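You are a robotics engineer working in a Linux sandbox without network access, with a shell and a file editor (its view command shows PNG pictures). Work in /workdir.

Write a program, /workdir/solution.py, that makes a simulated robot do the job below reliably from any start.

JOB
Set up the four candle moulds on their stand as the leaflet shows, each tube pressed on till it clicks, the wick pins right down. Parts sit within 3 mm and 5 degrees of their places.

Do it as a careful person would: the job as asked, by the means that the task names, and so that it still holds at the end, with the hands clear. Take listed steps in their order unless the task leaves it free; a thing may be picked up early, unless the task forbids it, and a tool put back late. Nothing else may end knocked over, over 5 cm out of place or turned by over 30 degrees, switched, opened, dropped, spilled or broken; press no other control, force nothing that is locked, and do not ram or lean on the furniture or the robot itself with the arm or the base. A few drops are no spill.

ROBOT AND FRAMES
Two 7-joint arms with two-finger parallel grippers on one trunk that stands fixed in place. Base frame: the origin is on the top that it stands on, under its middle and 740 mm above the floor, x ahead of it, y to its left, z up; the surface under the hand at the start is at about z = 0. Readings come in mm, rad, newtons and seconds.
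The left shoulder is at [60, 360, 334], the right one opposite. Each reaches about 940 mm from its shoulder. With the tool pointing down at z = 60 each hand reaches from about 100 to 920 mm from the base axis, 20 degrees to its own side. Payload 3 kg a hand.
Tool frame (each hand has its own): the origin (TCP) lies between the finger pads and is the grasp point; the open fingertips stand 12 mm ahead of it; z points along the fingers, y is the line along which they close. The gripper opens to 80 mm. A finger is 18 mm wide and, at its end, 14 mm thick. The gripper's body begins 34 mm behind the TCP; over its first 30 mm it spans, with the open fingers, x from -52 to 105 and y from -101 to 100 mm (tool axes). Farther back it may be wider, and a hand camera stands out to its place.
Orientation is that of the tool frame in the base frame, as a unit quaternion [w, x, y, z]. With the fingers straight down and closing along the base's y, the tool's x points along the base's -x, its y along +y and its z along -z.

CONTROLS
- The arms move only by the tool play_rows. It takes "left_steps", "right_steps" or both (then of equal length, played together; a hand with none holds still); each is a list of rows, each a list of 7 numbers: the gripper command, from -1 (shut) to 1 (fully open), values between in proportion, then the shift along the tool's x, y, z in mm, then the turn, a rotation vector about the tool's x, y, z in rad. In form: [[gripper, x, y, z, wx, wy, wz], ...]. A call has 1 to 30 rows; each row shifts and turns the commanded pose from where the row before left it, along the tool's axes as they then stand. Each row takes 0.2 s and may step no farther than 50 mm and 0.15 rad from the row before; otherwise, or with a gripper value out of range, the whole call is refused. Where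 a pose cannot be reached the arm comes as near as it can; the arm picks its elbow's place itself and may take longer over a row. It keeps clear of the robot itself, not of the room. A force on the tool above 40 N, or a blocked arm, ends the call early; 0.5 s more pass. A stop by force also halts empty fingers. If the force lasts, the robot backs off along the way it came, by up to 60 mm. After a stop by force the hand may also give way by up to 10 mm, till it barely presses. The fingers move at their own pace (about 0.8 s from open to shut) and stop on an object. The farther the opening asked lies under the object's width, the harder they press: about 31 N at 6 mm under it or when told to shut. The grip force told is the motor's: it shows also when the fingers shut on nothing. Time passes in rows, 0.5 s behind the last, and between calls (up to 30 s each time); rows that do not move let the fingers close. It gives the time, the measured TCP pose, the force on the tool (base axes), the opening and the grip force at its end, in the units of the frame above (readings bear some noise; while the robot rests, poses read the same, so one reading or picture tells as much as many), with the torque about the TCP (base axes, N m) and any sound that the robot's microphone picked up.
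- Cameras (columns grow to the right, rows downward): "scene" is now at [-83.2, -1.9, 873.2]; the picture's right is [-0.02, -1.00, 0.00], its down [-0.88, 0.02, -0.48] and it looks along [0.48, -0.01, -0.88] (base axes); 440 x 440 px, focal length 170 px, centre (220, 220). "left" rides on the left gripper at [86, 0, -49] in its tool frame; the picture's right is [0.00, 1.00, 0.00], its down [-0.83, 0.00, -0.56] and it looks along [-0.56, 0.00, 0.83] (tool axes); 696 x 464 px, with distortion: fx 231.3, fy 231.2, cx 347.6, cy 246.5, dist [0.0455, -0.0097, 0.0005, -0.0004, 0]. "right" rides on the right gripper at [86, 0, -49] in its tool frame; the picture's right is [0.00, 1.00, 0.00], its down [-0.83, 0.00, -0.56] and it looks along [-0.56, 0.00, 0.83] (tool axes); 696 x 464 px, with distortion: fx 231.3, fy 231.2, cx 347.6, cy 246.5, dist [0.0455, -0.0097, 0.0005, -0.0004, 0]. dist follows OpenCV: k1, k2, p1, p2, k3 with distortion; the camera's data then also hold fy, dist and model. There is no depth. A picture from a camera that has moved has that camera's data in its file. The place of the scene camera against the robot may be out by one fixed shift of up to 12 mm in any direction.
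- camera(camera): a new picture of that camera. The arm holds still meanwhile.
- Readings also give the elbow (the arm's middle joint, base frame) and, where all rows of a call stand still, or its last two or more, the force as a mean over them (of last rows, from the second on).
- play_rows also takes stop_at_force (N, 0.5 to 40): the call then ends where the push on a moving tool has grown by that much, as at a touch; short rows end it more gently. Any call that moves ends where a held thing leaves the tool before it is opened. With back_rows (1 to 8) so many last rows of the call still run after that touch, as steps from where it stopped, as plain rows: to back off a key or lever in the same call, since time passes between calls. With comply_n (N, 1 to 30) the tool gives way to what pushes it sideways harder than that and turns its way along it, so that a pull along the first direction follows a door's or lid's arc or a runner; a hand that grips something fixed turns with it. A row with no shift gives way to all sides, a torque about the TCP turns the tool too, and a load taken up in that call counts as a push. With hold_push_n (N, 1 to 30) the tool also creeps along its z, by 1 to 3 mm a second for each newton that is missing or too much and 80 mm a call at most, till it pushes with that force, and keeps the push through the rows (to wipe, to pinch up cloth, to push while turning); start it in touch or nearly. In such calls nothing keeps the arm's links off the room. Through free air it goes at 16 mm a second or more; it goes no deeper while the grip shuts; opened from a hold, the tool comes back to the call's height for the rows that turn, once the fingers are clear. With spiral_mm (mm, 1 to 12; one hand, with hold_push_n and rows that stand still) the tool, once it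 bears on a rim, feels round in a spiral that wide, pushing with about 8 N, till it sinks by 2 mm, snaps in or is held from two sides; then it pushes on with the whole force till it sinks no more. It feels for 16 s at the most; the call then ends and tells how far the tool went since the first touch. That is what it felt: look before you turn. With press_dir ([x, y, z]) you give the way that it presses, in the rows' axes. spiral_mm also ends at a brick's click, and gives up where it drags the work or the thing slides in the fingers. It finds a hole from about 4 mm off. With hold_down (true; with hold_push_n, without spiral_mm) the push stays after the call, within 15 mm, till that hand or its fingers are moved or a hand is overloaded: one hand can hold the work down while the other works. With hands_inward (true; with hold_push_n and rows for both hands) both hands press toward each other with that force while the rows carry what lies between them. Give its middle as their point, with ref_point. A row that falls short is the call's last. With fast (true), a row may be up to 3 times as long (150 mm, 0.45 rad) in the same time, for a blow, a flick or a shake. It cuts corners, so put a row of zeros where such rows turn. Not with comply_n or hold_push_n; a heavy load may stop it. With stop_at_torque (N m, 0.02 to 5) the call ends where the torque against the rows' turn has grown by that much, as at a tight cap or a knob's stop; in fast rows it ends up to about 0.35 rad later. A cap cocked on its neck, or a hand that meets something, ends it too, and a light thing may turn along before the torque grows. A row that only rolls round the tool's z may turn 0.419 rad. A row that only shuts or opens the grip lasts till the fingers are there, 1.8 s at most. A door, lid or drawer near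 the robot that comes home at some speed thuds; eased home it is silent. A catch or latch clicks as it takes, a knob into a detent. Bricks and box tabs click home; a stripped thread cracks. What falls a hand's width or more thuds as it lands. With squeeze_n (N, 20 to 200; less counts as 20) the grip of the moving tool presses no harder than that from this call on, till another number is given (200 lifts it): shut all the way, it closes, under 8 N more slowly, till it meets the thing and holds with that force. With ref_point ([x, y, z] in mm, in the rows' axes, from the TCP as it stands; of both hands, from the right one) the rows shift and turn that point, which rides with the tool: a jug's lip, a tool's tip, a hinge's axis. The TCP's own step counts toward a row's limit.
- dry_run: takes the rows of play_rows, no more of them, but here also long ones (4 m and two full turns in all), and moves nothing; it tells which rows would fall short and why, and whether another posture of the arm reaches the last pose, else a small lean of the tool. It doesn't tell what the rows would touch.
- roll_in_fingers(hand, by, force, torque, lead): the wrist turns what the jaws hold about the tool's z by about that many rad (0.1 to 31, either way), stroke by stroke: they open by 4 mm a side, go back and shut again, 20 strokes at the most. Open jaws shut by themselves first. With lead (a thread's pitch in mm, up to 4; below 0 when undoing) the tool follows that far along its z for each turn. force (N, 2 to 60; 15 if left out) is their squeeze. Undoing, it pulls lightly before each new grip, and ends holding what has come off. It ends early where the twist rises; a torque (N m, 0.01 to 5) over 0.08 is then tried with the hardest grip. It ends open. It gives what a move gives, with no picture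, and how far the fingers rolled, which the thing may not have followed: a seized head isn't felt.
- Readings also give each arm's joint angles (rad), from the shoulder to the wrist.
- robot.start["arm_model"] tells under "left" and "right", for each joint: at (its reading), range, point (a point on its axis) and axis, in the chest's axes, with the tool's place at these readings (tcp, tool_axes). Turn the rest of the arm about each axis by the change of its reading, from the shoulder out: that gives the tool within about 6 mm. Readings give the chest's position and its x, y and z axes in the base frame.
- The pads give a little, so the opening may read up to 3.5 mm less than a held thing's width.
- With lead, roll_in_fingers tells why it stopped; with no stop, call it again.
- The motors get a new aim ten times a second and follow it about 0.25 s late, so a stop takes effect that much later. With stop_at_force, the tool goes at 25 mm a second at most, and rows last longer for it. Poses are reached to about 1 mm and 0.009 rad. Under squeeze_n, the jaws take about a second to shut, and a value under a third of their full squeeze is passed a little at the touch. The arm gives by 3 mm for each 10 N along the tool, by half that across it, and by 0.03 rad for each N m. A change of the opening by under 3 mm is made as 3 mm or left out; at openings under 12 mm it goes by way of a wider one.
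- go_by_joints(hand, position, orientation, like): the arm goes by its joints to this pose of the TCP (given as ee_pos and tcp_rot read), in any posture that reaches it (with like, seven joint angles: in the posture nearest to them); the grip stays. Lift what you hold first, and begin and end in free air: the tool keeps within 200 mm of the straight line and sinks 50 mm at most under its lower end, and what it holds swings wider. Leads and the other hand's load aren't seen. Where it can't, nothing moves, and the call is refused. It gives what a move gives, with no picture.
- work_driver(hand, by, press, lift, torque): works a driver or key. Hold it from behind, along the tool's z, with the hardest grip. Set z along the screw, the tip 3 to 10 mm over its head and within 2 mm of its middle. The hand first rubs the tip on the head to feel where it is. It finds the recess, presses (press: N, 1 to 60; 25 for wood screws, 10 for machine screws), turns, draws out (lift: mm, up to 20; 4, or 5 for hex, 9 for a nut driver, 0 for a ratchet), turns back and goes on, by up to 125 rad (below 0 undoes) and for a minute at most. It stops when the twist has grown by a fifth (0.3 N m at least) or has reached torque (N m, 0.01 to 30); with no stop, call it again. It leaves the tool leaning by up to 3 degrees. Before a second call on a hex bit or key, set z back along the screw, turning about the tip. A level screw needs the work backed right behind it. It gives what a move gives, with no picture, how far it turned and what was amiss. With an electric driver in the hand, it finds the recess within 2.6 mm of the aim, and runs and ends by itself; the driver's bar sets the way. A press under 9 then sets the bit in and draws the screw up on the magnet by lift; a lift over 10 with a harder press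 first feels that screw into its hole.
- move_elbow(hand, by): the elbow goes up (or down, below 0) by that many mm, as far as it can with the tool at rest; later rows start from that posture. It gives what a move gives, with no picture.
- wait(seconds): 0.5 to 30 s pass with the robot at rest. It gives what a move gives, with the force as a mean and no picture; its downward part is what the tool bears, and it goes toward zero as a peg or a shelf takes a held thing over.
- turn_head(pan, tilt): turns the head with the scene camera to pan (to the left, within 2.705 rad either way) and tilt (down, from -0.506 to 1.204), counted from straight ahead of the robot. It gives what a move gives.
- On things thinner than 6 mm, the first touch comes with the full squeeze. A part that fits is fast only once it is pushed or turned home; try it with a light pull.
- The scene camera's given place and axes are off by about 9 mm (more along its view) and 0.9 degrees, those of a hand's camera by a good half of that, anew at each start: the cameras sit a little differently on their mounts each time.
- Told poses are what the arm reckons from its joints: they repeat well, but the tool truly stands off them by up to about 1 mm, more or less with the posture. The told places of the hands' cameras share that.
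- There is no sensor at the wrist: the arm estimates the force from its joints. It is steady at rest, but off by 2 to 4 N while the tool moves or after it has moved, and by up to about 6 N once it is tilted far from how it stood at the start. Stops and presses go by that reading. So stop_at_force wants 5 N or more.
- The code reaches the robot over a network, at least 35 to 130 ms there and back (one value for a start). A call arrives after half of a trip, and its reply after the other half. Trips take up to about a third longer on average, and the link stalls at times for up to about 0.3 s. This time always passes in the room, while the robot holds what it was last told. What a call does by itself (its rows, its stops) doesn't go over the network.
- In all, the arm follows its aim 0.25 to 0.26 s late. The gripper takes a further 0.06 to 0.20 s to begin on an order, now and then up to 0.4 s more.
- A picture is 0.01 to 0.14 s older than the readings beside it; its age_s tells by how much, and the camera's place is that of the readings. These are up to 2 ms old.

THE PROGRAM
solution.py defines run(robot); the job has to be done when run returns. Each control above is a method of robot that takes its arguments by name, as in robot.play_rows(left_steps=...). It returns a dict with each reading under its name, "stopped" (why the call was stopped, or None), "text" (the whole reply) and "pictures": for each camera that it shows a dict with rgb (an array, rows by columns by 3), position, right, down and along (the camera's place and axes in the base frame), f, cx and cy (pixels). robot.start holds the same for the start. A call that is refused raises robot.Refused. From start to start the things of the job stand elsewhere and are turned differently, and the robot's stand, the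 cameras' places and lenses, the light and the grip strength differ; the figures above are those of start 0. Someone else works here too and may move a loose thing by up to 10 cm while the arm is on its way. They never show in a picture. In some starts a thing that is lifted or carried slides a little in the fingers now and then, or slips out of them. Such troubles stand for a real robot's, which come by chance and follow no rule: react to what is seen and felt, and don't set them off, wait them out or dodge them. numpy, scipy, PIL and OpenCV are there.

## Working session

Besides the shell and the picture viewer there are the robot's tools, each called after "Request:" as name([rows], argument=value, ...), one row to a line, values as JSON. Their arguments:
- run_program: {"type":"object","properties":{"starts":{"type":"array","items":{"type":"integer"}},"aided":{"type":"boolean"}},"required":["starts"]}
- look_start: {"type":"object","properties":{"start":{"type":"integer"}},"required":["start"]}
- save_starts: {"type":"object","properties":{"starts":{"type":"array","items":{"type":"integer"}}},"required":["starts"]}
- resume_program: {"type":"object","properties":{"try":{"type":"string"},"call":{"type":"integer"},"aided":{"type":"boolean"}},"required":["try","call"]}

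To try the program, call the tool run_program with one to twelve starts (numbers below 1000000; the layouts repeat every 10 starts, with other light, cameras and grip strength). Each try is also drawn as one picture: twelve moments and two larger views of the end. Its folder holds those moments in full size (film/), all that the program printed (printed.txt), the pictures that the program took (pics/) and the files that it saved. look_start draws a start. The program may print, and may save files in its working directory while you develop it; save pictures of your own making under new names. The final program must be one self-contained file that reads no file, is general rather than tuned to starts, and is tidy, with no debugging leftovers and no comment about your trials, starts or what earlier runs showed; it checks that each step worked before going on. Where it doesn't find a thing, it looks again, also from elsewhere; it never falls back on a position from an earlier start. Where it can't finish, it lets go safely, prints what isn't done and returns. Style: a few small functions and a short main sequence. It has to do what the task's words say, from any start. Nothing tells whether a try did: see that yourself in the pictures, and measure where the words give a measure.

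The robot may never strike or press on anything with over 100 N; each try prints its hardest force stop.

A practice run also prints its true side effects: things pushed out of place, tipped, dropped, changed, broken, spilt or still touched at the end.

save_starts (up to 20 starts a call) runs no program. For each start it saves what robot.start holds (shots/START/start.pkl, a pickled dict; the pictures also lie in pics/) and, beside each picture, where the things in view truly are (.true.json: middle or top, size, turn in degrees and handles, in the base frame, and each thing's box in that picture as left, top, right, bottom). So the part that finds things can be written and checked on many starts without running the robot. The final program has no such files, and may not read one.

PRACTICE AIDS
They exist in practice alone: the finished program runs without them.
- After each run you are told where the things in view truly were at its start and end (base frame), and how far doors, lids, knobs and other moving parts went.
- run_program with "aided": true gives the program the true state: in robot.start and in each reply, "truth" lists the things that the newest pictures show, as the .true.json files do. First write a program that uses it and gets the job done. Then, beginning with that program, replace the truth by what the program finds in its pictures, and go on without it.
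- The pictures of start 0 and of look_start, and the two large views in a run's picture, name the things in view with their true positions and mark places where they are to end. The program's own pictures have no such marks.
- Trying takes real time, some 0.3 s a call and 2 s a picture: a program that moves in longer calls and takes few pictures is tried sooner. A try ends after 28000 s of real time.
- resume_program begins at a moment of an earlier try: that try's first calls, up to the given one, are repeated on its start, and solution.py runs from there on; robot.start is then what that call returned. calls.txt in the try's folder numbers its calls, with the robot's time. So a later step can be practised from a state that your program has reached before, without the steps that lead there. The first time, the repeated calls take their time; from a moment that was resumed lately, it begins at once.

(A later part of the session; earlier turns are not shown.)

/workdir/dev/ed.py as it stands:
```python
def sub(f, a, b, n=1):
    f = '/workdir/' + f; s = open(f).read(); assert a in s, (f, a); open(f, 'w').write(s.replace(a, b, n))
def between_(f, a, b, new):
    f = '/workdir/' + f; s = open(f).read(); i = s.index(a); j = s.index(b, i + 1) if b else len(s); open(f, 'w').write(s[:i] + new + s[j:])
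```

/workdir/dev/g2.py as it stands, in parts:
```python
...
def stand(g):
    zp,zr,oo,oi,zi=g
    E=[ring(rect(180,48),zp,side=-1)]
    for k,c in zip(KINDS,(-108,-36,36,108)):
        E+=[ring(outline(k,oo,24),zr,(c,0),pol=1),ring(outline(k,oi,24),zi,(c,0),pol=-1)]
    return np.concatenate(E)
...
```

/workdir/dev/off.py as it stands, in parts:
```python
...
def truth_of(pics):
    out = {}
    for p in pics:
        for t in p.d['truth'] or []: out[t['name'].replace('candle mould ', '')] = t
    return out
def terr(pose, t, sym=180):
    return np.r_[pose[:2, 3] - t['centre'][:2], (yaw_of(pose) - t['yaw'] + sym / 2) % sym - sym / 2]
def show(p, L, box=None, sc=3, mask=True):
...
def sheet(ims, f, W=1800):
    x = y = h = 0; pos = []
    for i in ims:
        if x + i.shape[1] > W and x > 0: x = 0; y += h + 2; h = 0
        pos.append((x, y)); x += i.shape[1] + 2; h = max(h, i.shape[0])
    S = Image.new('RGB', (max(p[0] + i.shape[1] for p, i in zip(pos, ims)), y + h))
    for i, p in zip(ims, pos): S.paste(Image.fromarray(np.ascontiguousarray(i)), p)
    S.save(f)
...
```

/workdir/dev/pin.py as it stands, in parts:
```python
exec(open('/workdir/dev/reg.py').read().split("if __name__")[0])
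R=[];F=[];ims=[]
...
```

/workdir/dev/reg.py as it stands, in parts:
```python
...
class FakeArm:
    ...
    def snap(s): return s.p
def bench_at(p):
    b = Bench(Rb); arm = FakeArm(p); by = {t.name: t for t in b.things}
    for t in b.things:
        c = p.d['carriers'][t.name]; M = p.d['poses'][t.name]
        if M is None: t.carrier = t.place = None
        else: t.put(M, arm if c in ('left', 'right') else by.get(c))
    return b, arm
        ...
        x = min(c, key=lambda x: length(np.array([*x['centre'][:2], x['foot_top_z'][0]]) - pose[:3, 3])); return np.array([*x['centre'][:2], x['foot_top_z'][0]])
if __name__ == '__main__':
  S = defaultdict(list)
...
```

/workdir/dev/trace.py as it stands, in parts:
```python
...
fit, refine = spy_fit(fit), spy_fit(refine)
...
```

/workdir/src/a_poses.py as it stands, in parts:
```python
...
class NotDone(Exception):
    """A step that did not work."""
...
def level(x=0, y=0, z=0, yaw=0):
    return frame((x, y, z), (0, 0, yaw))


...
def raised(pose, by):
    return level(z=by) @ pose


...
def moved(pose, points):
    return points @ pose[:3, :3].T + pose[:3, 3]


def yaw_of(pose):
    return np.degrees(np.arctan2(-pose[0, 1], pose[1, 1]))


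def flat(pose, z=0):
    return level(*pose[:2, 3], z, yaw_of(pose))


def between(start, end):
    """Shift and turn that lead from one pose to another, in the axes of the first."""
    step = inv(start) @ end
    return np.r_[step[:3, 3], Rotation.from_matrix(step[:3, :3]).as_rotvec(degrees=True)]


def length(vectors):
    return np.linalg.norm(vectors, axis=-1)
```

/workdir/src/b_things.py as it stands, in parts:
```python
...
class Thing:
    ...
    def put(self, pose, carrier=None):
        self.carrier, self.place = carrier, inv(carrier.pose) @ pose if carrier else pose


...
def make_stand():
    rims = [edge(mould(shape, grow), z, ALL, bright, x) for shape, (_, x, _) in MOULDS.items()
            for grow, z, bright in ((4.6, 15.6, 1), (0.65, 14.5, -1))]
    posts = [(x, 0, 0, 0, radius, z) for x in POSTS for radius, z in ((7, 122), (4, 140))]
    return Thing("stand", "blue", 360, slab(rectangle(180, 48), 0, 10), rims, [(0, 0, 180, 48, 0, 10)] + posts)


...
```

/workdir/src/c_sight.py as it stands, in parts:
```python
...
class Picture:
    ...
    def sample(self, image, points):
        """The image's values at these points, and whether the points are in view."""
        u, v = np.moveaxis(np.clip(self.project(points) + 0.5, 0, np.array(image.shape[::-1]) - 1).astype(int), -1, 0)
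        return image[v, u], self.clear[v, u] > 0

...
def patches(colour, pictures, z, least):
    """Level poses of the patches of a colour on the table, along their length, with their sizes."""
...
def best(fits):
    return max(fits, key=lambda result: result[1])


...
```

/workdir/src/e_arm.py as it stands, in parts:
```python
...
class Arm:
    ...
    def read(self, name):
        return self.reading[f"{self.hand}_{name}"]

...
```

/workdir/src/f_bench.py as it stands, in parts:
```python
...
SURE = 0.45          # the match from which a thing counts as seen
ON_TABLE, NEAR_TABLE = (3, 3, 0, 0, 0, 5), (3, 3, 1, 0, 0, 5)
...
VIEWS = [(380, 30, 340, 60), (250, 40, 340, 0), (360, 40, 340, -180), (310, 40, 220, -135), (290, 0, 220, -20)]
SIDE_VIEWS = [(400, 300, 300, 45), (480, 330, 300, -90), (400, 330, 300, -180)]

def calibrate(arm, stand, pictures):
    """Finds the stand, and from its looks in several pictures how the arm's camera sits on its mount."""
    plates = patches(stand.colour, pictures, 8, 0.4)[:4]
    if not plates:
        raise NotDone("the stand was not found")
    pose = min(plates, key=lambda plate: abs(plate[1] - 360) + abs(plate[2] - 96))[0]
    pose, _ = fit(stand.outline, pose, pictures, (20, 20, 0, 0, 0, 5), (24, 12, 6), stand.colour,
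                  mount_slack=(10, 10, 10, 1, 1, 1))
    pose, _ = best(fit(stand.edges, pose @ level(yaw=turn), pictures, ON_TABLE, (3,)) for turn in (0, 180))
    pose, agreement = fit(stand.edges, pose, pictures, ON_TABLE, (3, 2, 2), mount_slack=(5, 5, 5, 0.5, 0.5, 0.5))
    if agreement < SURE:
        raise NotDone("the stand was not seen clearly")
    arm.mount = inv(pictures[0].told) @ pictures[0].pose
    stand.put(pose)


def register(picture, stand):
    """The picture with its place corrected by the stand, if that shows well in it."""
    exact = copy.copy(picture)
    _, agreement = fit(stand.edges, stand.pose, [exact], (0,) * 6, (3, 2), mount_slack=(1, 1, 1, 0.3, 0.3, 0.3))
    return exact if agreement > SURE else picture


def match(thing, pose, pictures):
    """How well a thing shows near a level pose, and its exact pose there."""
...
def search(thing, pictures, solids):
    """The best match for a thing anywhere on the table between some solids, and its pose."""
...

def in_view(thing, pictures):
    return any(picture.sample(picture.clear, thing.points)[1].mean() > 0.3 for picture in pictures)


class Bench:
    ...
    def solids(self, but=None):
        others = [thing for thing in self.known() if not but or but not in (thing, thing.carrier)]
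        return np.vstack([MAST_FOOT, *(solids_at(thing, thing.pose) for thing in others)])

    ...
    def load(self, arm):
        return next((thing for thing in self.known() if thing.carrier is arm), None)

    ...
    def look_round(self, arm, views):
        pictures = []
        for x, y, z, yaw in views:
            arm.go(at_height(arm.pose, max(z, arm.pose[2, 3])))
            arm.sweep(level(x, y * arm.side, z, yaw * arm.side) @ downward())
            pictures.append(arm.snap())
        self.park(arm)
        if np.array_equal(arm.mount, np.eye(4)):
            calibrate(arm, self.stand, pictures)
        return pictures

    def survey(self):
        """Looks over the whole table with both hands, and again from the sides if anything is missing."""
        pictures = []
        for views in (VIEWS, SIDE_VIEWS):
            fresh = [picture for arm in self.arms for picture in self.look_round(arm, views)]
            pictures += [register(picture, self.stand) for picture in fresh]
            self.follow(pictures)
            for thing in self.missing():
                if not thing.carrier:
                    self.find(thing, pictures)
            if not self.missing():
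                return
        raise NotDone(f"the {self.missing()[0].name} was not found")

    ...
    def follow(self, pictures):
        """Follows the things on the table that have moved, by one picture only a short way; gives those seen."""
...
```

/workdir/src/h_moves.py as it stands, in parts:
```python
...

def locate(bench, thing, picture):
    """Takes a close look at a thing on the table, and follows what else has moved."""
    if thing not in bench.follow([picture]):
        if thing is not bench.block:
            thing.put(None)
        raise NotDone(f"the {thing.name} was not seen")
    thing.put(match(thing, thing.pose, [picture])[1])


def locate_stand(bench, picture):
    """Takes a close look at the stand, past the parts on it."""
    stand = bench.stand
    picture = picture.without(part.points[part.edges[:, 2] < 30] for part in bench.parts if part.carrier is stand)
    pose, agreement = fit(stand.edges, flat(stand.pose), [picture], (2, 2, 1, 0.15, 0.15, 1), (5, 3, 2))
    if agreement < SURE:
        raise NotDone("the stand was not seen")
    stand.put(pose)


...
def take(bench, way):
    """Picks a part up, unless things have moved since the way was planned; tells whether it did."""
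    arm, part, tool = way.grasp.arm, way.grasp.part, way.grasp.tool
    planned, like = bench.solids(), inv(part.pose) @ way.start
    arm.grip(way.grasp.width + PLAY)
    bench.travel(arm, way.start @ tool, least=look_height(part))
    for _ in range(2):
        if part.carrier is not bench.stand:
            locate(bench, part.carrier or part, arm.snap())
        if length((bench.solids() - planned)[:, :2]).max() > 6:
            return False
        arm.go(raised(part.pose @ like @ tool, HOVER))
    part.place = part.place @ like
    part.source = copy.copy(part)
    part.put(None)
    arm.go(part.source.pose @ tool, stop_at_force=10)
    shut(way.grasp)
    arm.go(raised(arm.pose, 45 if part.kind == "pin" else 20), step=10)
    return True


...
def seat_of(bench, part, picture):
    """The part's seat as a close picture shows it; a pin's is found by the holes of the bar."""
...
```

```bash
cd /workdir; ls runs/024_start115 | head -20; cat > /tmp/p.py <<'E'
exec(open('/workdir/dev/reg.py').read().split("if __name__")[0])
fs=sorted(glob.glob('runs/024_start115/p*.pkl'))[:5]
P=[load(f,np.eye(4)) for f in fs]; stand=make_stand()
plates=patches('blue',P,8,0.4)[:4]; print([(p[0][:2,3],yaw_of(p[0]),p[1],p[2]) for p in plates])
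pose = min(plates, key=lambda plate: abs(plate[1] - 360) + abs(plate[2] - 96))[0]
pose, a = fit(stand.outline, pose, P, (20, 20, 0, 0, 0, 5), (24, 12, 6), stand.colour, mount_slack=(10, 10, 10, 1, 1, 1)); print(pose[:3,3],yaw_of(pose),a,between(P[0].told,P[0].pose))
R=[fit(stand.edges, pose @ level(yaw=turn), P, ON_TABLE, (3,)) for turn in (0, 180)]; print([r[1] for r in R]); pose,_=best(R)
pose, a = fit(stand.edges, pose, P, ON_TABLE, (3, 2, 2), mount_slack=(5, 5, 5, 0.5, 0.5, 0.5)); print(pose[:3,3],yaw_of(pose),a,between(P[0].told,P[0].pose))
sheet([show(p,[(stand.edges,pose)],sc=2) for p in P]+[np.uint8(np.dstack([P[0].colours['blue']*255]*3))[::-1,::-1]],'v/a.png',1500)
E
python /tmp/p.py
```

```text
calls.txt
elbow.txt
film
film.png
fits.pkl
log.txt
p000_left_look_round.pkl
p001_left_look_round.pkl
p002_left_look_round.pkl
p003_left_look_round.pkl
p004_left_look_round.pkl
p005_right_look_round.pkl
p006_right_look_round.pkl
p007_right_look_round.pkl
p008_right_look_round.pkl
p009_right_look_round.pkl
p010_left_look_round.pkl
p011_left_look_round.pkl
p012_left_look_round.pkl
p013_left_look_round.pkl
[(array([265.81,  37.43]), np.float64(85.8150863647461), 370.1324462890625, 99.73336791992188), (array([ 582., -328.]), np.float64(90.0), 8.0, 4.0), (array([ 556., -262.]), np.float64(-90.0), 4.0, 0.0), (array([ 556., -230.]), np.float64(-90.0), 4.0, 0.0)]
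[265.13  39.89   0.  ] 85.93934652202095 0.7420634920634921 [ 3.77 -1.09 -3.43 -0.35 -0.02 -0.04]
[np.float64(0.3436293436293436), np.float64(0.8421052631578947)]
[265.28  39.31   0.  ] -93.77160549549073 0.9280193236714975 [ 2.01 -0.47 -2.52 -0.3   0.3  -0.25]
```

```bash
cd /workdir; sed -i 's/\[:5\]$/[5:10]/' /tmp/p.py; python /tmp/p.py
```

```text
[(array([269.44, 125.87]), np.float64(84.80557250976562), 190.12506103515625, 97.41645812988281), (array([ 254., -100.]), np.float64(180.0), 84.0, 64.0), (array([264.4,  10.8]), np.float64(153.43495178222656), 19.677398681640625, 16.099689483642578)]
[266.81 143.92   0.  ] 86.71731289647848 0.4766355140186916 [  6.52   6.61 -16.11   0.11  -0.91  -1.01]
[np.float64(0.16498881431767337), np.float64(0.16208637128435222)]
[265.31 139.13   0.  ] 87.23345742900786 0.22031076581576026 [ 9.23  1.77 -9.54 -0.24 -1.1  -1.47]
```

View /workdir/v/a.png

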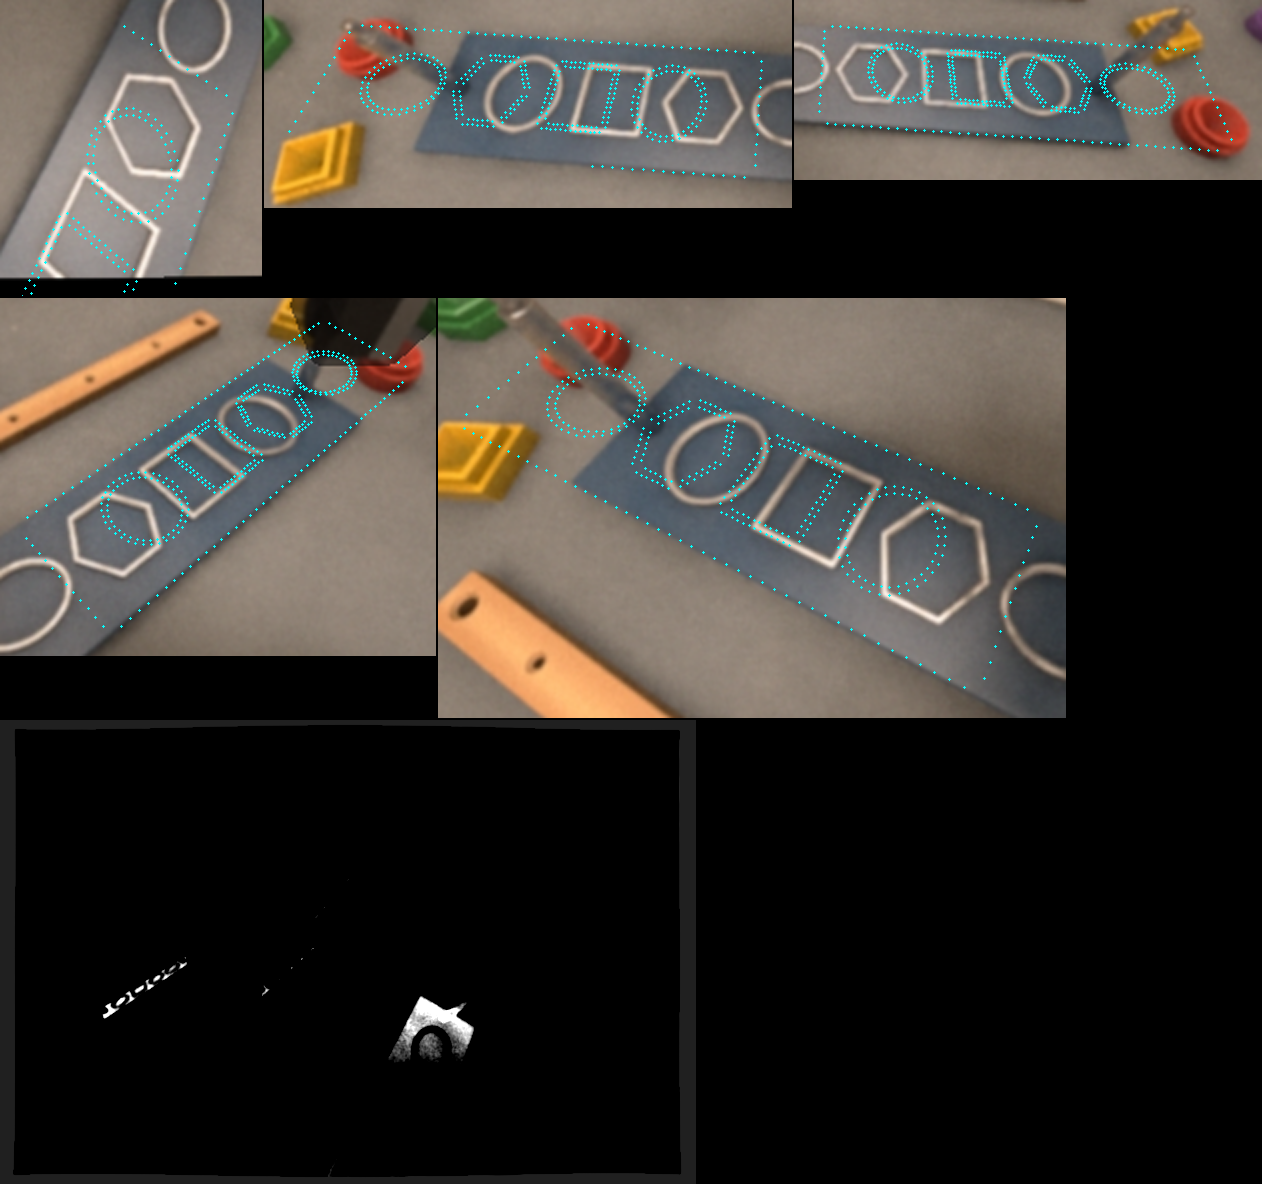

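```bash
cd /workdir; ls -d runs/*/ | wc -l; du -sh runs; df -h /workdir | tail -1; cat > /tmp/p.py <<'E'
exec(open('/workdir/dev/reg.py').read().split("if __name__")[0])
for d in sorted(glob.glob('runs/017*')+glob.glob('runs/020*')+glob.glob('runs/024*')):
    fs=sorted(glob.glob(d+'/p*.pkl'))[:10]
    P=[load(f,np.eye(4)) for f in fs]; t=truth_of(P)['stand']; s=d[5:]
    for least in (0.4,0.2,0.1):
        p=patches('blue',P,8,least)[0]; s+=f' | {terr(p[0],t).round()} {p[1]:.0f} {p[2]:.0f}'
    print(s)
E
python /tmp/p.py
```

```text
72
5.6G	runs
/dev/vda        252G  7.0G   75G   9% /
017_start0 | [-2.  3.  0.] 382 102 | [-1.  2.  0.] 401 113 | [-2.  2.  1.] 425 119
017_start2 | [2. 1. 1.] 378 103 | [2. 3. 1.] 397 112 | [1. 2. 1.] 429 118
017_start3 | [ 2. -1. -0.] 373 101 | [ 2. -2. -0.] 386 109 | [ 1. -1. -1.] 414 115
017_start5 | [ 2.  2. -0.] 369 100 | [2. 4. 0.] 389 108 | [2. 3. 0.] 424 114
017_start6 | [ 0. -0.  1.] 368 100 | [-0. -1.  1.] 387 107 | [-0. -2.  1.] 422 114
017_start7 | [2. 1. 0.] 369 101 | [2. 2. 0.] 384 110 | [ 2. -1.  0.] 409 116
017_start8 | [0. 1. 1.] 368 98 | [0. 7. 1.] 389 107 | [0. 7. 1.] 421 114
017_start9 | [ 0. -1. -0.] 362 101 | [ 0. -1. -0.] 376 112 | [ 0. -2. -0.] 394 120
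020_start100 | [-0.  2.  0.] 370 101 | [-0.  4.  0.] 390 109 | [-0.  4.  0.] 415 115
020_start101 | [-0.  1.  1.] 375 102 | [-1.  3.  0.] 395 110 | [0. 5. 1.] 416 116
020_start102 | [-0.  1.  0.] 375 101 | [-1.  4.  0.] 397 110 | [-1.  3. -0.] 425 117
020_start103 | [-1.  3. -1.] 378 102 | [-1.  2. -1.] 395 111 | [-0.  3. -1.] 430 117
020_start104 | [-1.  3.  1.] 376 101 | [-2.  5.  1.] 396 112 | [-2.  3.  0.] 424 120
020_start105 | [-1.  3. -0.] 374 102 | [-1.  4. -0.] 390 111 | [-1.  1.  0.] 420 118
020_start106 | [-1.  2.  0.] 371 101 | [-1.  1.  0.] 390 110 | [-1.  2.  0.] 422 117
020_start107 | [-2.  3.  0.] 381 104 | [-1.  1. -0.] 401 117 | [-1.  4. -0.] 422 125
020_start108 | [0. 3. 0.] 380 102 | [0. 9. 0.] 401 110 | [0. 7. 0.] 430 116
020_start109 | [0. 0. 0.] 381 103 | [ 0. -0.  0.] 405 112 | [ 0.  1. -0.] 433 118
024_start110 | [-1. -0.  0.] 372 101 | [-1.  1.  0.] 385 109 | [-1. -0.  0.] 407 115
024_start111 | [ 0.  3. -0.] 371 101 | [ 0.  3. -0.] 387 109 | [-0.  1. -0.] 410 115
024_start112 | [-1.  1.  0.] 366 99 | [-1.  2.  1.] 384 109 | [-1.  6.  0.] 408 117
024_start113 | [-0. -0. -1.] 375 102 | [ 0. -2. -1.] 393 110 | [ 0. -2. -0.] 417 115
024_start114 | [-1.  1.  0.] 372 100 | [-1.  6.  0.] 396 109 | [0. 9. 1.] 421 116
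024_start115 | [-1.  1. -0.] 363 98 | [-1.  2. -0.] 377 106 | [-1.  0. -0.] 405 112
024_start116 | [-1.  0.  1.] 365 99 | [-0. -0.  1.] 384 107 | [-0. -0.  1.] 408 113
024_start117 | [ 0.  2. -0.] 371 101 | [-0.  4.  0.] 391 111 | [0. 1. 0.] 421 117
024_start118 | [2. 1. 0.] 369 99 | [2. 1. 0.] 385 107 | [2. 3. 0.] 413 114
024_start119 | [-1. -1. -0.] 370 100 | [-1. -1.  0.] 385 107 | [-1. -1.  0.] 421 113
```

```bash
cd /workdir; python - <<'E'
exec(open('dev/ed.py').read())
between_('src/f_bench.py','def calibrate','def register','''def calibrate(arm, stand, plate, pictures):
    """Finds from the stand's looks, at about the plate's pose, how the arm's camera sits; gives the stand's pose."""
    for picture in pictures:
        picture.pose = picture.told
    pose, _ = fit(stand.outline, plate, pictures, (10, 10, 0, 0, 0, 3), (16, 8, 4), stand.colour,
                  mount_slack=(10, 10, 10, 1, 1, 1))
    pose, _ = best(fit(stand.edges, pose @ level(yaw=turn), pictures, ON_TABLE, (5, 3)) for turn in (0, 180))
    pose, agreement = fit(stand.edges, pose, pictures, ON_TABLE, (5, 3, 2, 2), mount_slack=(5, 5, 5, 0.5, 0.5, 0.5))
    arm.mount = inv(pictures[0].told) @ pictures[0].pose
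    return pose if agreement > SURE else None


def find_stand(stand, shots):
    """Finds the stand in the pictures of each arm, which calibrates that arm's camera."""
    plates = patches(stand.colour, sum(shots.values(), []), 8, 0.2)
    poses = [calibrate(arm, stand, plate, pictures) for plate, *_ in plates[:1] for arm, pictures in shots.items()]
    if poses and all(pose is not None for pose in poses):
        stand.put(poses[-1])


''')
sub('src/f_bench.py','''        if np.array_equal(arm.mount, np.eye(4)):
            calibrate(arm, self.stand, pictures)
''','')
between_('src/f_bench.py','''        pictures = []
        for views in (VIEWS''','''            self.follow(pictures)
            for thing''','''        shots = {arm: [] for arm in self.arms}
        for views in (VIEWS, SIDE_VIEWS):
            for arm in self.arms:
                shots[arm] += self.look_round(arm, views)
            if self.stand.pose is None:
                find_stand(self.stand, shots)
            if self.stand.pose is None:
                continue
            pictures = [register(picture, self.stand) for picture in sum(shots.values(), [])]
''')
E
cat > /tmp/p.py <<'E'
exec(open('/workdir/dev/reg.py').read().split("if __name__")[0])
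class A: pass
_fit=fit
def fit(*a,**k):
    r=_fit(*a,**k); AG.append(r[1]); return r
for d in sorted(glob.glob('runs/017*')+glob.glob('runs/020*')+glob.glob('runs/024*'))[int(sys.argv[1])::2]:
    fs=sorted(glob.glob(d+'/p*.pkl')); AG=[]
    P=[load(f,np.eye(4)) for f in fs[:10]]; t=truth_of(P)['stand']; a,b=A(),A(); st=make_stand()
    find_stand(st,{a:P[:5],b:P[5:]})
    old={}
    for f in fs[10:40]: x=pickle.load(open(f,'rb')); old[x['cam']]=x['mount']
    print(d[5:],terr(st.pose,t,360).round(1) if st.pose is not None else None,np.round(AG,2),*[abs(between(old[h],x.mount)).round(1)[[0,1,2]].max() for h,x in (('left',a),('right',b)) if h in old])
E
python /tmp/p.py 0 > /tmp/o0 & python /tmp/p.py 1 >/tmp/o1; wait; cat /tmp/o0 /tmp/o1
```

```text
017_start0 [-1.3 -0.4  0.4] [0.84 0.35 0.69 0.9  0.9  0.37 0.75 0.91] 0.0 0.0
017_start3 [0.4 0.7 0.2] [0.74 0.34 0.7  0.93 0.81 0.36 0.82 0.88] 0.0 0.0
017_start6 [-1.   0.4  0.6] [0.82 0.37 0.85 0.9  0.82 0.36 0.77 0.85] 0.0 0.0
017_start8 [ 0.2 -0.7 -0.1] [0.77 0.37 0.84 0.89 0.84 0.36 0.79 0.92] 0.0 0.0
020_start100 [0.1 0.6 0.4] [0.8  0.36 0.67 0.91 0.86 0.38 0.76 0.87] 0.0 0.0
020_start102 [-0.9  0.2  0.3] [0.85 0.37 0.75 0.88 0.86 0.36 0.8  0.89] 0.0 0.0
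020_start104 [-0.6 -0.7  0.4] [0.84 0.33 0.87 0.9  0.87 0.35 0.82 0.89] 0.0 0.0
020_start106 [-1.1  1.1 -0. ] [0.79 0.35 0.85 0.89 0.69 0.34 0.73 0.87] 0.0 0.0
020_start108 [ 0.2  0.3 -0. ] [0.79 0.35 0.87 0.9  0.85 0.35 0.81 0.89] 0.0 0.0
024_start110 [-0.8 -1.6  0.5] [0.77 0.37 0.77 0.88 0.89 0.37 0.78 0.88] 0.0 0.0
024_start112 [ 0.3 -1.6  0.1] [0.75 0.36 0.86 0.91 0.81 0.35 0.8  0.92] 0.0 0.0
024_start114 [-1.2 -2.2  0.4] [0.71 0.35 0.72 0.87 0.87 0.34 0.81 0.89] 0.0 0.0
024_start116 [-1.4  0.2  0.6] [0.83 0.36 0.87 0.91 0.85 0.36 0.79 0.86] 0.0 0.0
024_start118 [ 1.1 -0.2  0.2] [0.81 0.33 0.84 0.9  0.85 0.35 0.78 0.9 ] 0.0 0.0
017_start2 [0.1 0.5 0.3] [0.8  0.36 0.79 0.93 0.85 0.37 0.78 0.91] 0.0 0.0
017_start5 [ 1.  -0.2  0. ] [0.75 0.35 0.8  0.9  0.83 0.33 0.76 0.94] 0.0 0.0
017_start7 [0.9 0.6 0.1] [0.85 0.36 0.71 0.9  0.81 0.35 0.66 0.9 ] 0.0 0.0
017_start9 [-1.1  0.1 -0.1] [0.8  0.38 0.7  0.92 0.87 0.36 0.77 0.91] 0.0 0.0
020_start101 [ 0.3 -0.7  0.3] [0.78 0.35 0.75 0.93 0.84 0.33 0.78 0.92] 0.0 0.0
020_start103 [-1.1  1.  -0.1] [0.81 0.36 0.86 0.92 0.8  0.34 0.8  0.9 ] 0.0 0.0
020_start105 [-1.   1.1 -0.1] [0.74 0.34 0.85 0.93 0.79 0.34 0.82 0.93] 0.0 0.0
020_start107 [-1.1  0.7  0.3] [0.84 0.35 0.58 0.83 0.86 0.36 0.78 0.86] 0.0 0.0
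020_start109 [ 0.5 -0.1 -0.1] [0.81 0.35 0.72 0.92 0.88 0.37 0.79 0.87] 0.0 0.0
024_start111 [-0.7  1.6  0.3] [0.85 0.37 0.82 0.9  0.82 0.34 0.76 0.91] 0.0 0.0
024_start113 [ 1.3  0.1 -0.6] [0.81 0.33 0.81 0.9  0.78 0.36 0.73 0.93] 0.0 0.0
024_start115 [-0.7  1.4 -0.2] [0.74 0.35 0.84 0.93 0.59 0.26 0.36 0.94] 0.0 2.0
024_start117 [0.1 0.7 0.3] [0.85 0.36 0.7  0.88 0.88 0.36 0.73 0.89] 0.0 0.0
024_start119 [-1.  -1.  -0.2] [0.83 0.36 0.78 0.88 0.86 0.37 0.67 0.85] 0.0 0.0
```

```bash
cd /workdir; python - <<'E'
exec(open('dev/ed.py').read())
between_('src/f_bench.py','def calibrate','def register','''def calibrate(stand, pose, pictures):
    """Fits the stand, from a rough pose, together with how the camera sits on its mount; gives the agreement too."""
    pictures = [copy.copy(picture) for picture in pictures]
    pose, _ = fit(stand.outline, pose, pictures, (10, 10, 0, 0, 0, 3), (16, 8, 4), stand.colour,
                  mount_slack=(10, 10, 10, 1, 1, 1))
    pose, agreement = fit(stand.edges, pose, pictures, ON_TABLE, (5, 5, 3, 2, 2), mount_slack=(5, 5, 5, 0.5, 0.5, 0.5))
    return (pose, inv(pictures[0].told) @ pictures[0].pose), agreement


def find_stand(stand, shots):
    """Finds the stand in the pictures of both arms, which calibrates their cameras; tells whether it did."""
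    for plate, *_ in patches(stand.colour, sum(shots.values(), []), 8, 0.2)[:2]:
        fits = [best(calibrate(stand, plate @ level(yaw=turn), pictures) for turn in (0, 180))
                for pictures in shots.values()]
        if min(agreement for _, agreement in fits) > SURE + 0.15:
            for arm, ((pose, arm.mount), _) in zip(shots, fits):
                stand.put(pose)
                for picture in shots[arm]:
                    picture.pose = picture.told @ arm.mount
            return True
    return False


''')
sub('src/f_bench.py','''            if self.stand.pose is None:
                find_stand(self.stand, shots)
            if self.stand.pose is None:
                continue
''','''            if self.stand.pose is None and not find_stand(self.stand, shots):
                continue
''')
E
sed -i 's/np.round(AG,2)/np.round(AG[1::2],2)/' /tmp/p.py; python /tmp/p.py 0 > /tmp/o0 & python /tmp/p.py 1 >/tmp/o1; wait; cat /tmp/o0 /tmp/o1 | cut -d' ' -f1,2- | awk '{print}' | sed 's/_start/_/' 
```

```text
017_0 [-1.3 -0.4  0.4] [0.37 0.9  0.41 0.91] 0.0 0.0
017_3 [0.4 0.7 0.2] [0.38 0.92 0.38 0.88] 0.0 0.0
017_6 [-1.   0.4  0.6] [0.39 0.9  0.4  0.85] 0.0 0.0
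017_8 [ 0.2 -0.7 -0.1] [0.39 0.9  0.4  0.92] 0.0 0.0
020_100 [0.1 0.6 0.5] [0.39 0.91 0.4  0.87] 0.0 0.0
020_102 [-0.9  0.2  0.3] [0.4  0.88 0.39 0.89] 0.0 0.0
020_104 [-0.6 -0.7  0.4] [0.37 0.9  0.39 0.89] 0.0 0.0
020_106 [-1.1  1.1 -0. ] [0.38 0.89 0.38 0.87] 0.0 0.0
020_108 [ 0.2  0.3 -0. ] [0.37 0.9  0.39 0.9 ] 0.0 0.0
024_110 [-0.8 -1.6  0.5] [0.39 0.88 0.39 0.88] 0.0 0.0
024_112 [ 0.3 -1.6  0.1] [0.38 0.91 0.39 0.92] 0.0 0.0
024_114 [-1.2 -2.2  0.4] [0.38 0.87 0.38 0.89] 0.0 0.0
024_116 [-1.4  0.2  0.6] [0.39 0.91 0.4  0.86] 0.0 0.0
024_118 [ 1.1 -0.2  0.2] [0.38 0.91 0.4  0.89] 0.0 0.0
017_2 [0.1 0.5 0.3] [0.38 0.93 0.4  0.91] 0.0 0.0
017_5 [ 1.  -0.2  0. ] [0.38 0.9  0.39 0.94] 0.0 0.0
017_7 [0.9 0.6 0.1] [0.39 0.9  0.39 0.9 ] 0.0 0.0
017_9 [-1.1  0.1 -0.1] [0.4  0.92 0.39 0.91] 0.0 0.0
020_101 [ 0.3 -0.7  0.3] [0.36 0.93 0.38 0.92] 0.0 0.0
020_103 [-1.1  1.  -0.1] [0.38 0.92 0.37 0.9 ] 0.0 0.0
020_105 [-1.   1.1 -0.1] [0.35 0.93 0.39 0.93] 0.0 0.0
020_107 [-1.1  0.7  0.3] [0.38 0.83 0.4  0.86] 0.0 0.0
020_109 [ 0.5 -0.1 -0.1] [0.39 0.92 0.38 0.87] 0.0 0.0
024_111 [-0.7  1.6  0.3] [0.39 0.9  0.38 0.91] 0.0 0.0
024_113 [ 1.3  0.1 -0.6] [0.38 0.9  0.39 0.93] 0.0 0.0
024_115 [-0.7  1.4 -0.2] [0.38 0.93 0.39 0.94] 0.0 2.0
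024_117 [0.1 0.7 0.3] [0.4  0.88 0.39 0.89] 0.0 0.0
024_119 [-1.  -1.  -0.2] [0.38 0.87 0.41 0.85] 0.0 0.0
```

```bash
cd /workdir; grep -n -B5 -A12 "round tube was not seen" runs/024_start112/log.txt | cut -c1-220; ls runs/024_start112/*take* runs/024_start116/*take* | tr '\n' ' ' | sed 's/runs.024_start//g'
```

```text
104- 389.0 #294    seated => True
105- 397.6 #311  DRY 8 {'l8O': 8}
106- 397.6 #311  carry_out  <round tube left cost 29 lean 20 shift 0 askew -0 [ 205.6 -250.8   73.4]@-121.2 -> [302.  132.7 100.3]@138.0>
107- 402.2 #312   grip left 62.22 => 61.90
108- 412.7 #318   fit45 match round tube [-0.7 -0.9 -0.3  0.   0.   0.1] agree 0.93 [ 206.6 -250.1   -0.3]@164.0 ([207.0, -250.0, 40.0], -121.0, 0, 0.0)
109: 414.5 #320  RAISED in carry_out NotDone('the round tube was not seen')
110- 414.5 #320  withdraw 
111- 415.9 #321   grip left 75.90 => 76.00
112- 418.6 #323   grip right 84.20 => 79.90
113- 427.8 #329  survey 
114- 500.7 #384   FOUND round tube [ 231.7 -182.     0. ]@160.8 None [('0.90', 'round', 'None')]
115- 500.7 #388  carry_out  <round tube left cost 22 lean -10 shift 0 askew -0 [ 231.7 -182.    72.4]@-4.2 -> [302.  132.7  99.4]@-72.0>
116- 506.9 #389   grip left 62.22 => 61.90
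117- 518.3 #397   fit57 match round tube [-0.2  0.8 -0.3  0.   0.  -0. ] agree 0.90 [ 231.6 -182.8   -0.3]@160.8 ([232.0, -183.0, 40.0], -121.0, 0, 0.0)
118- 520.2 #399   fit58 match round tube [-0.4 -0.3 -0.2  0.   0.   0. ] agree 0.97 [ 232.  -182.7   -0.2]@160.8 ([232.0, -183.0, 40.0], -121.0, 0, 0.0)
119- 526.2 #402   grip left 0 => 47.50
120- 527.5 #403   deliver  <round tube left cost 22 lean -10 shift 0 askew -0 [ 231.7 -182.    72.4]@-4.2 -> [302.  132.7  99.4]@-72.0>
121- 532.8 #408    fit59 weigh [-0.8 -0.2  0.2 -0.2  0.5 -0.2] [301.5 133.2  59.5]@-72.1 ([302.0, 134.0], 59.0, 172.0, 1)
112/p010_right_take.pkl 112/p011_right_take.pkl 112/p015_right_take.pkl 112/p016_right_take.pkl 112/p027_right_take.pkl 112/p028_right_take.pkl 112/p032_left_take.pkl 112/p033_left_take.pkl 112/p037_right_take.pkl 112/p038_right_take.pkl 112/p040_left_take.pkl 112/p041_left_take.pkl 112/p045_left_take.pkl 112/p046_left_take.pkl 112/p057_left_take.pkl 112/p058_left_take.pkl 112/p061_right_take.pkl 112/p062_right_take.pkl 112/p065_left_take.pkl 112/p066_left_take.pkl 112/p069_right_take.pkl 112/p070_right_take.pkl 112/p073_right_take.pkl 112/p074_right_take.pkl 112/p078_right_take.pkl 112/p079_right_take.pkl 112/p083_left_take.pkl 112/p084_left_take.pkl 112/p088_left_take.pkl 112/p089_left_take.pkl 112/p093_left_take.pkl 112/p094_left_take.pkl 116/p010_right_take.pkl 116/p011_right_take.pkl 116/p015_right_take.pkl 116/p016_right_take.pkl 116/p020_right_take.pkl 116/p021_right_take.pkl 116/p025_right_take.pkl 116/p026_right_take.pkl 116/p028_right_take.pkl 116/p029_right_take.pkl 116/p033_left_take.pkl 116/p034_left_take.pkl 116/p036_left_take.pkl 
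```

```bash
cd /workdir; cat > /tmp/p.py <<'E'
exec(open('/workdir/dev/reg.py').read().split("if __name__")[0])
ims=[]
for f in ['runs/024_start112/p046_left_take.pkl','runs/024_start116/p036_left_take.pkl']:
    p=load(f); b,arm=bench_at(p); t=b.tubes[0]; tr=truth_of([p]).get('round tube'); print(t.pose[:3,3],tr and tr['centre'], arm.pose[:3,3], match(t,t.pose,[p])[0], search(t,[p],b.solids(but=t)))
    ims.append(show(p,[(t.edges,t.pose)],box=(0,0,696,464),sc=1))
sheet(ims,'v/a.png',1500)
E
python /tmp/p.py
```

```text
[ 206.56 -250.06    0.  ] [227.0, -195.0, 40.0] [ 206.5 -250.   113.5] 0.04081632653061224 (np.float64(0.05102040816326531), array([[   1.  ,   -0.05,    0.  ,  150.98],
       [   0.05,    1.  ,    0.  , -206.39],
       [   0.  ,    0.  ,    1.  ,    0.  ],
       [   0.  ,    0.  ,    0.  ,    1.  ]]))
[ 185.16 -296.61    0.  ] [186.0, -297.0, 40.0] [ 185.9 -296.2  291.5] 0.0 (0, None)
```

View /workdir/v/a.png

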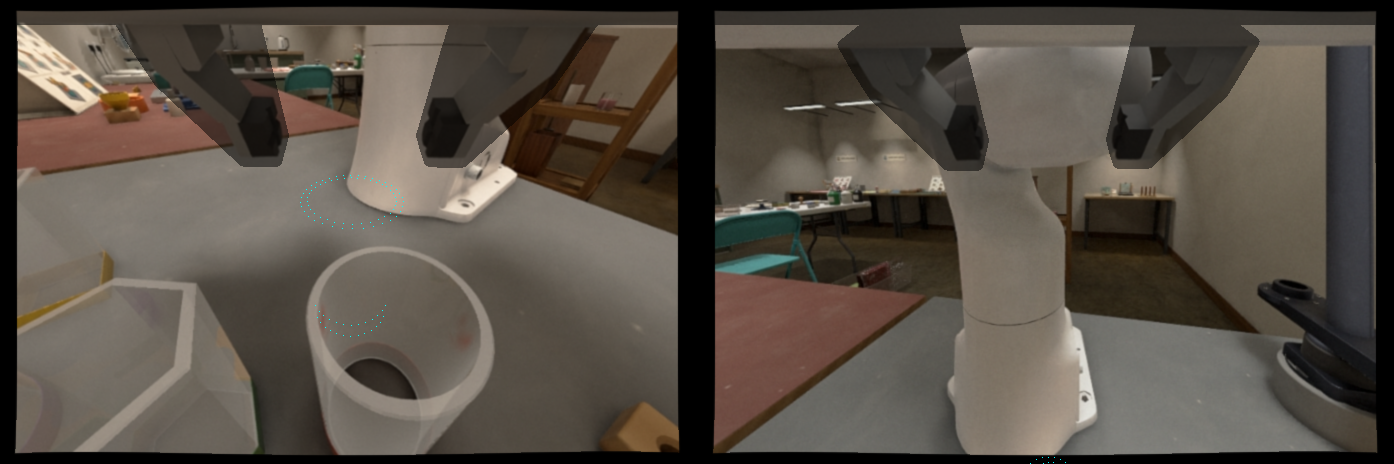

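```bash
cd /workdir; grep -h -B1 "carry_out  <round tube" runs/0{17,20,24}_start*6/log.txt | cut -c1-200; echo; grep -h "carry_out" runs/024_*/log.txt | grep -v RAISED | sed 's/.*<//' | awk '{for(i=1;i<=NF;i++) if($i=="cost" && $(i+1)>=45) print}' | cut -c1-160; grep -n -A3 "carry_out  <round tube" runs/024_start116/calls.txt | head -3;  sed -n '250,258p' runs/024_start116/calls.txt | cut -c1-200
```

```text
 270.5 #226  DRY 2 {'l12B': 2}
 270.5 #226  carry_out  <round tube left cost 40 lean 30 shift 0 askew -0 [ 185.6 -297.1   73.9]@179.0 -> [272.2 107.  100.5]@126.6>
--
 291.2 #257  DRY 28 {'l8O': 28}
 291.2 #257  carry_out  <round tube left cost 65 lean 45 shift 0 askew -0 [ 185.2 -296.6   73.8]@-167.8 -> [271.1 107.9 101.1]@126.6>

oval foot left cost 46 lean 20 shift 0 askew -0 [410.6 367.2  21.4]@-85.3 -> [325.4 -74.5  32.4]@-87.9>
oval tube left cost 83 lean 20 shift 0 askew 90 [ 245.9 -288.6   73.4]@-174.2 -> [ 240.  -320.    73.4]@-135.0 ASIDE>
oval tube left cost 67 lean 10 shift 0 askew 15 [ 240.3 -319.4   72.4]@150.1 -> [ 280.  -320.    72.4]@-120.0 ASIDE>
wick bar left cost 62 lean -10 shift 100 askew -0 [195.   28.3  16.4]@-94.5 -> [325.1 -65.8 138.3]@-87.9>
oval foot left cost 99 lean -45 shift 0 askew -0 [254.7 399.7  21.8]@71.6 -> [440.  -40.   21.8]@180.0 ASIDE>
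oval foot left cost 49 lean 20 shift 0 askew -0 [440.6 -39.5  21.4]@0.1 -> [287.2 -67.9  32.4]@-97.4>
round tube right cost 46 lean 45 shift 0 askew -0 [ 144.8 -240.6   73.8]@-126.7 -> [315.3 146.5 100.8]@112.5>
oval foot right cost 102 lean 10 shift 0 askew 90 [242.4 360.3  20.4]@152.2 -> [320.  360.   20.4]@135.0 ASIDE>
oval foot left cost 51 lean 20 shift 0 askew -0 [320.5 359.9  21.4]@-135.2 -> [312.9 -83.6  31.9]@-87.0>
square foot right cost 57 lean -0 shift 0 askew -15 [232.4 233.8  19. ]@99.3 -> [360. 240.  19.]@75.0 ASIDE>
oval foot right cost 78 lean -0 shift 0 askew -0 [268.8 342.7  19. ]@-118.3 -> [320. 320.  19.]@-135.0 ASIDE>
oval foot left cost 51 lean 20 shift 0 askew -0 [320.8 320.8  21.4]@-135.1 -> [ 305.4 -102.9   32.3]@-84.5>
wick bar right cost 78 lean -10 shift -60 askew -0 [179.3 -78.8  16.4]@99.6 -> [ 160.  -100.    16.4]@90.0 ASIDE>
oval foot right cost 114 lean 30 shift 0 askew 90 [189.4 338.6  21.9]@-174.2 -> [360.  320.   21.9]@135.0 ASIDE>
oval foot left cost 47 lean 20 shift 0 askew -0 [360.7 320.6  21.4]@-135.0 -> [288.  -59.5  31.7]@-91.8>
wick bar left cost 74 lean -0 shift -80 askew -0 [190.5 -71.1  15. ]@94.0 -> [440. 200.  15.]@-90.0 ASIDE>
round tube left cost 46 lean 45 shift 0 askew -0 [ 169.2 -294.7   73.8]@-163.4 -> [295.2 155.6 100.7]@133.2>
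oval foot right cost 108 lean 30 shift 0 askew -0 [143.9 243.2  21.9]@121.0 -> [240.  280.   21.9]@180.0 ASIDE>
oval foot right cost 63 lean 20 shift 0 askew -0 [240.5 280.   21.4]@-179.9 -> [ 240.3 -106.6   32.5]@-98.3>
wick bar left cost 123 lean -10 shift -140 askew -0 [143.1  88.5  16.4]@-94.4 -> [400.  220.   16.4]@-90.0 ASIDE>
round tube left cost 65 lean 45 shift 0 askew -0 [ 185.2 -296.6   73.8]@-167.8 -> [271.1 107.9 101.1]@126.6>
square foot right cost 61 lean -0 shift 0 askew 15 [298.1 264.9  19. ]@138.1 -> [320. 280.  19.]@150.0 ASIDE>
oval foot left cost 106 lean -30 shift 0 askew 90 [251.1 396.9  21.9]@-6.4 -> [360.  440.   21.9]@-0.0 ASIDE>
oval foot left cost 46 lean 20 shift 0 askew -0 [359.8 440.1  21.4]@-90.1 -> [323.8 -87.5  32.3]@-93.7>
oval foot left cost 130 lean -45 shift 0 askew 90 [197.7 367.8  21.8]@-12.9 -> [280.  440.   21.8]@-45.0 ASIDE>
oval foot left cost 58 lean 20 shift 0 askew -0 [279.8 440.4  21.4]@-135.2 -> [290.5 -56.3  32.6]@-92.2>
wick bar left cost 59 lean -20 shift -100 askew -0 [149.2 136.7  17.4]@-77.1 -> [300.5 151.6 139.5]@-92.7>
oval foot right cost 70 lean -0 shift 0 askew -0 [286.2 251.2  19. ]@-104.9 -> [360. 280.  19.]@-135.0 ASIDE>
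oval foot left cost 46 lean 20 shift 0 askew -0 [359.8 279.6  21.4]@-135.3 -> [342.6 -88.7  32.3]@-79.8>
oval tube right cost 57 lean -30 shift 0 askew -0 [ 415.5 -216.3   73.9]@100.8 -> [342.1 -89.2 101.5]@99.7>
wick bar right cost 46 lean -30 shift 60 askew -0 [166.7  36.5  17.9]@81.0 -> [312.7  76.6 140. ]@100.0>
250 303.5 s dry_run
251 303.7 s dry_run
252 303.9 s dry_run
253 304.1 s dry_run
254 304.2 s dry_run
255 304.4 s dry_run
256 304.5 s dry_run
257 304.6 s dry_run
258 305.8 s play_rows
```

```bash
cd /workdir; python - <<'E'
exec(open('dev/ed.py').read())
between_('src/h_moves.py','def locate(','def locate_stand','''def locate(bench, thing, picture, last):
    """Takes a close look at a thing on the table, which has to show in the last one, and follows what has moved."""
    if thing in bench.follow([picture]):
        thing.put(match(thing, thing.pose, [picture])[1])
    elif last or in_view(thing, [picture], 0.7):
        if thing is not bench.block:
            thing.put(None)
        raise NotDone(f"the {thing.name} was not seen")


''')
sub('src/h_moves.py','''    for _ in range(2):
        if part.carrier is not bench.stand:
            locate(bench, part.carrier or part, arm.snap())''','''    for last in (False, True):
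        if part.carrier is not bench.stand:
            locate(bench, part.carrier or part, arm.snap(), last)''')
sub('src/f_bench.py','''def in_view(thing, pictures):
    return any(picture.sample(picture.clear, thing.points)[1].mean() > 0.3 for picture in pictures)''','''def in_view(thing, pictures, share=0.3):
    return any(picture.sample(picture.clear, thing.points)[1].mean() > share for picture in pictures)''')
E
ls runs/024_start114/p062*; cat > /tmp/p.py <<'E'
exec(open('/workdir/dev/reg.py').read().split("if __name__")[0])
ims=[]
for f in glob.glob('runs/024_start114/p06[27]*'):
    p=load(f); b,arm=bench_at(p); t=min([x for x in b.pins if x.carrier is b.stand],key=lambda x:length(x.pose[:2,3]-arm.pose[:2,3])); seat=seat_of(b,t,p); print(f,t.name,seat[:3,3],[x['centre'] for x in p.d['truth'] if x['name']=='wick pin'])
    E=t.edges[t.edges[:,2]>120]
    for h in (0,5,10,15): r=fit(E,raised(seat,h),[p],(.5,.5,3,0,0,0),(6,3,2)); print(h,r[0][:3,3],r[1])
    ims+=[show(p,[(E,seat)],sc=6),show(p,[(b.bar.edges,flat(b.bar.pose,122))],box=(250,0,450,464),sc=1.3)]
sheet(ims,'v/a.png',1500)
E
python /tmp/p.py
```

```text
runs/024_start114/p062_left_deliver.pkl
runs/024_start114/p062_left_deliver.pkl round mould's pin [293.47 154.06  13.  ] [[530.0, 406.0, 77.0], [523.0, 367.0, 77.0], [516.0, 327.0, 77.0], [294.0, 157.0, 83.0]]
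0 [293.29 154.43   8.36] 0.5
5 [293.43 154.13  16.86] 0.027777777777777776
10 [293.52 153.87  26.82] 0.19444444444444445
15 [293.47 154.09  27.51] 0.19444444444444445
runs/024_start114/p067_left_deliver.pkl square mould's pin [291.9   84.51  13.  ] [[530.0, 406.0, 77.0], [523.0, 367.0, 77.0], [292.0, 84.0, 84.0], [294.0, 157.0, 84.0]]
0 [291.86  84.31  14.78] 0.9166666666666666
5 [291.86  84.46  15.05] 0.9166666666666666
10 [291.87  84.63  15.35] 0.9166666666666666
15 [291.93  84.54  27.19] 0.05555555555555555
```

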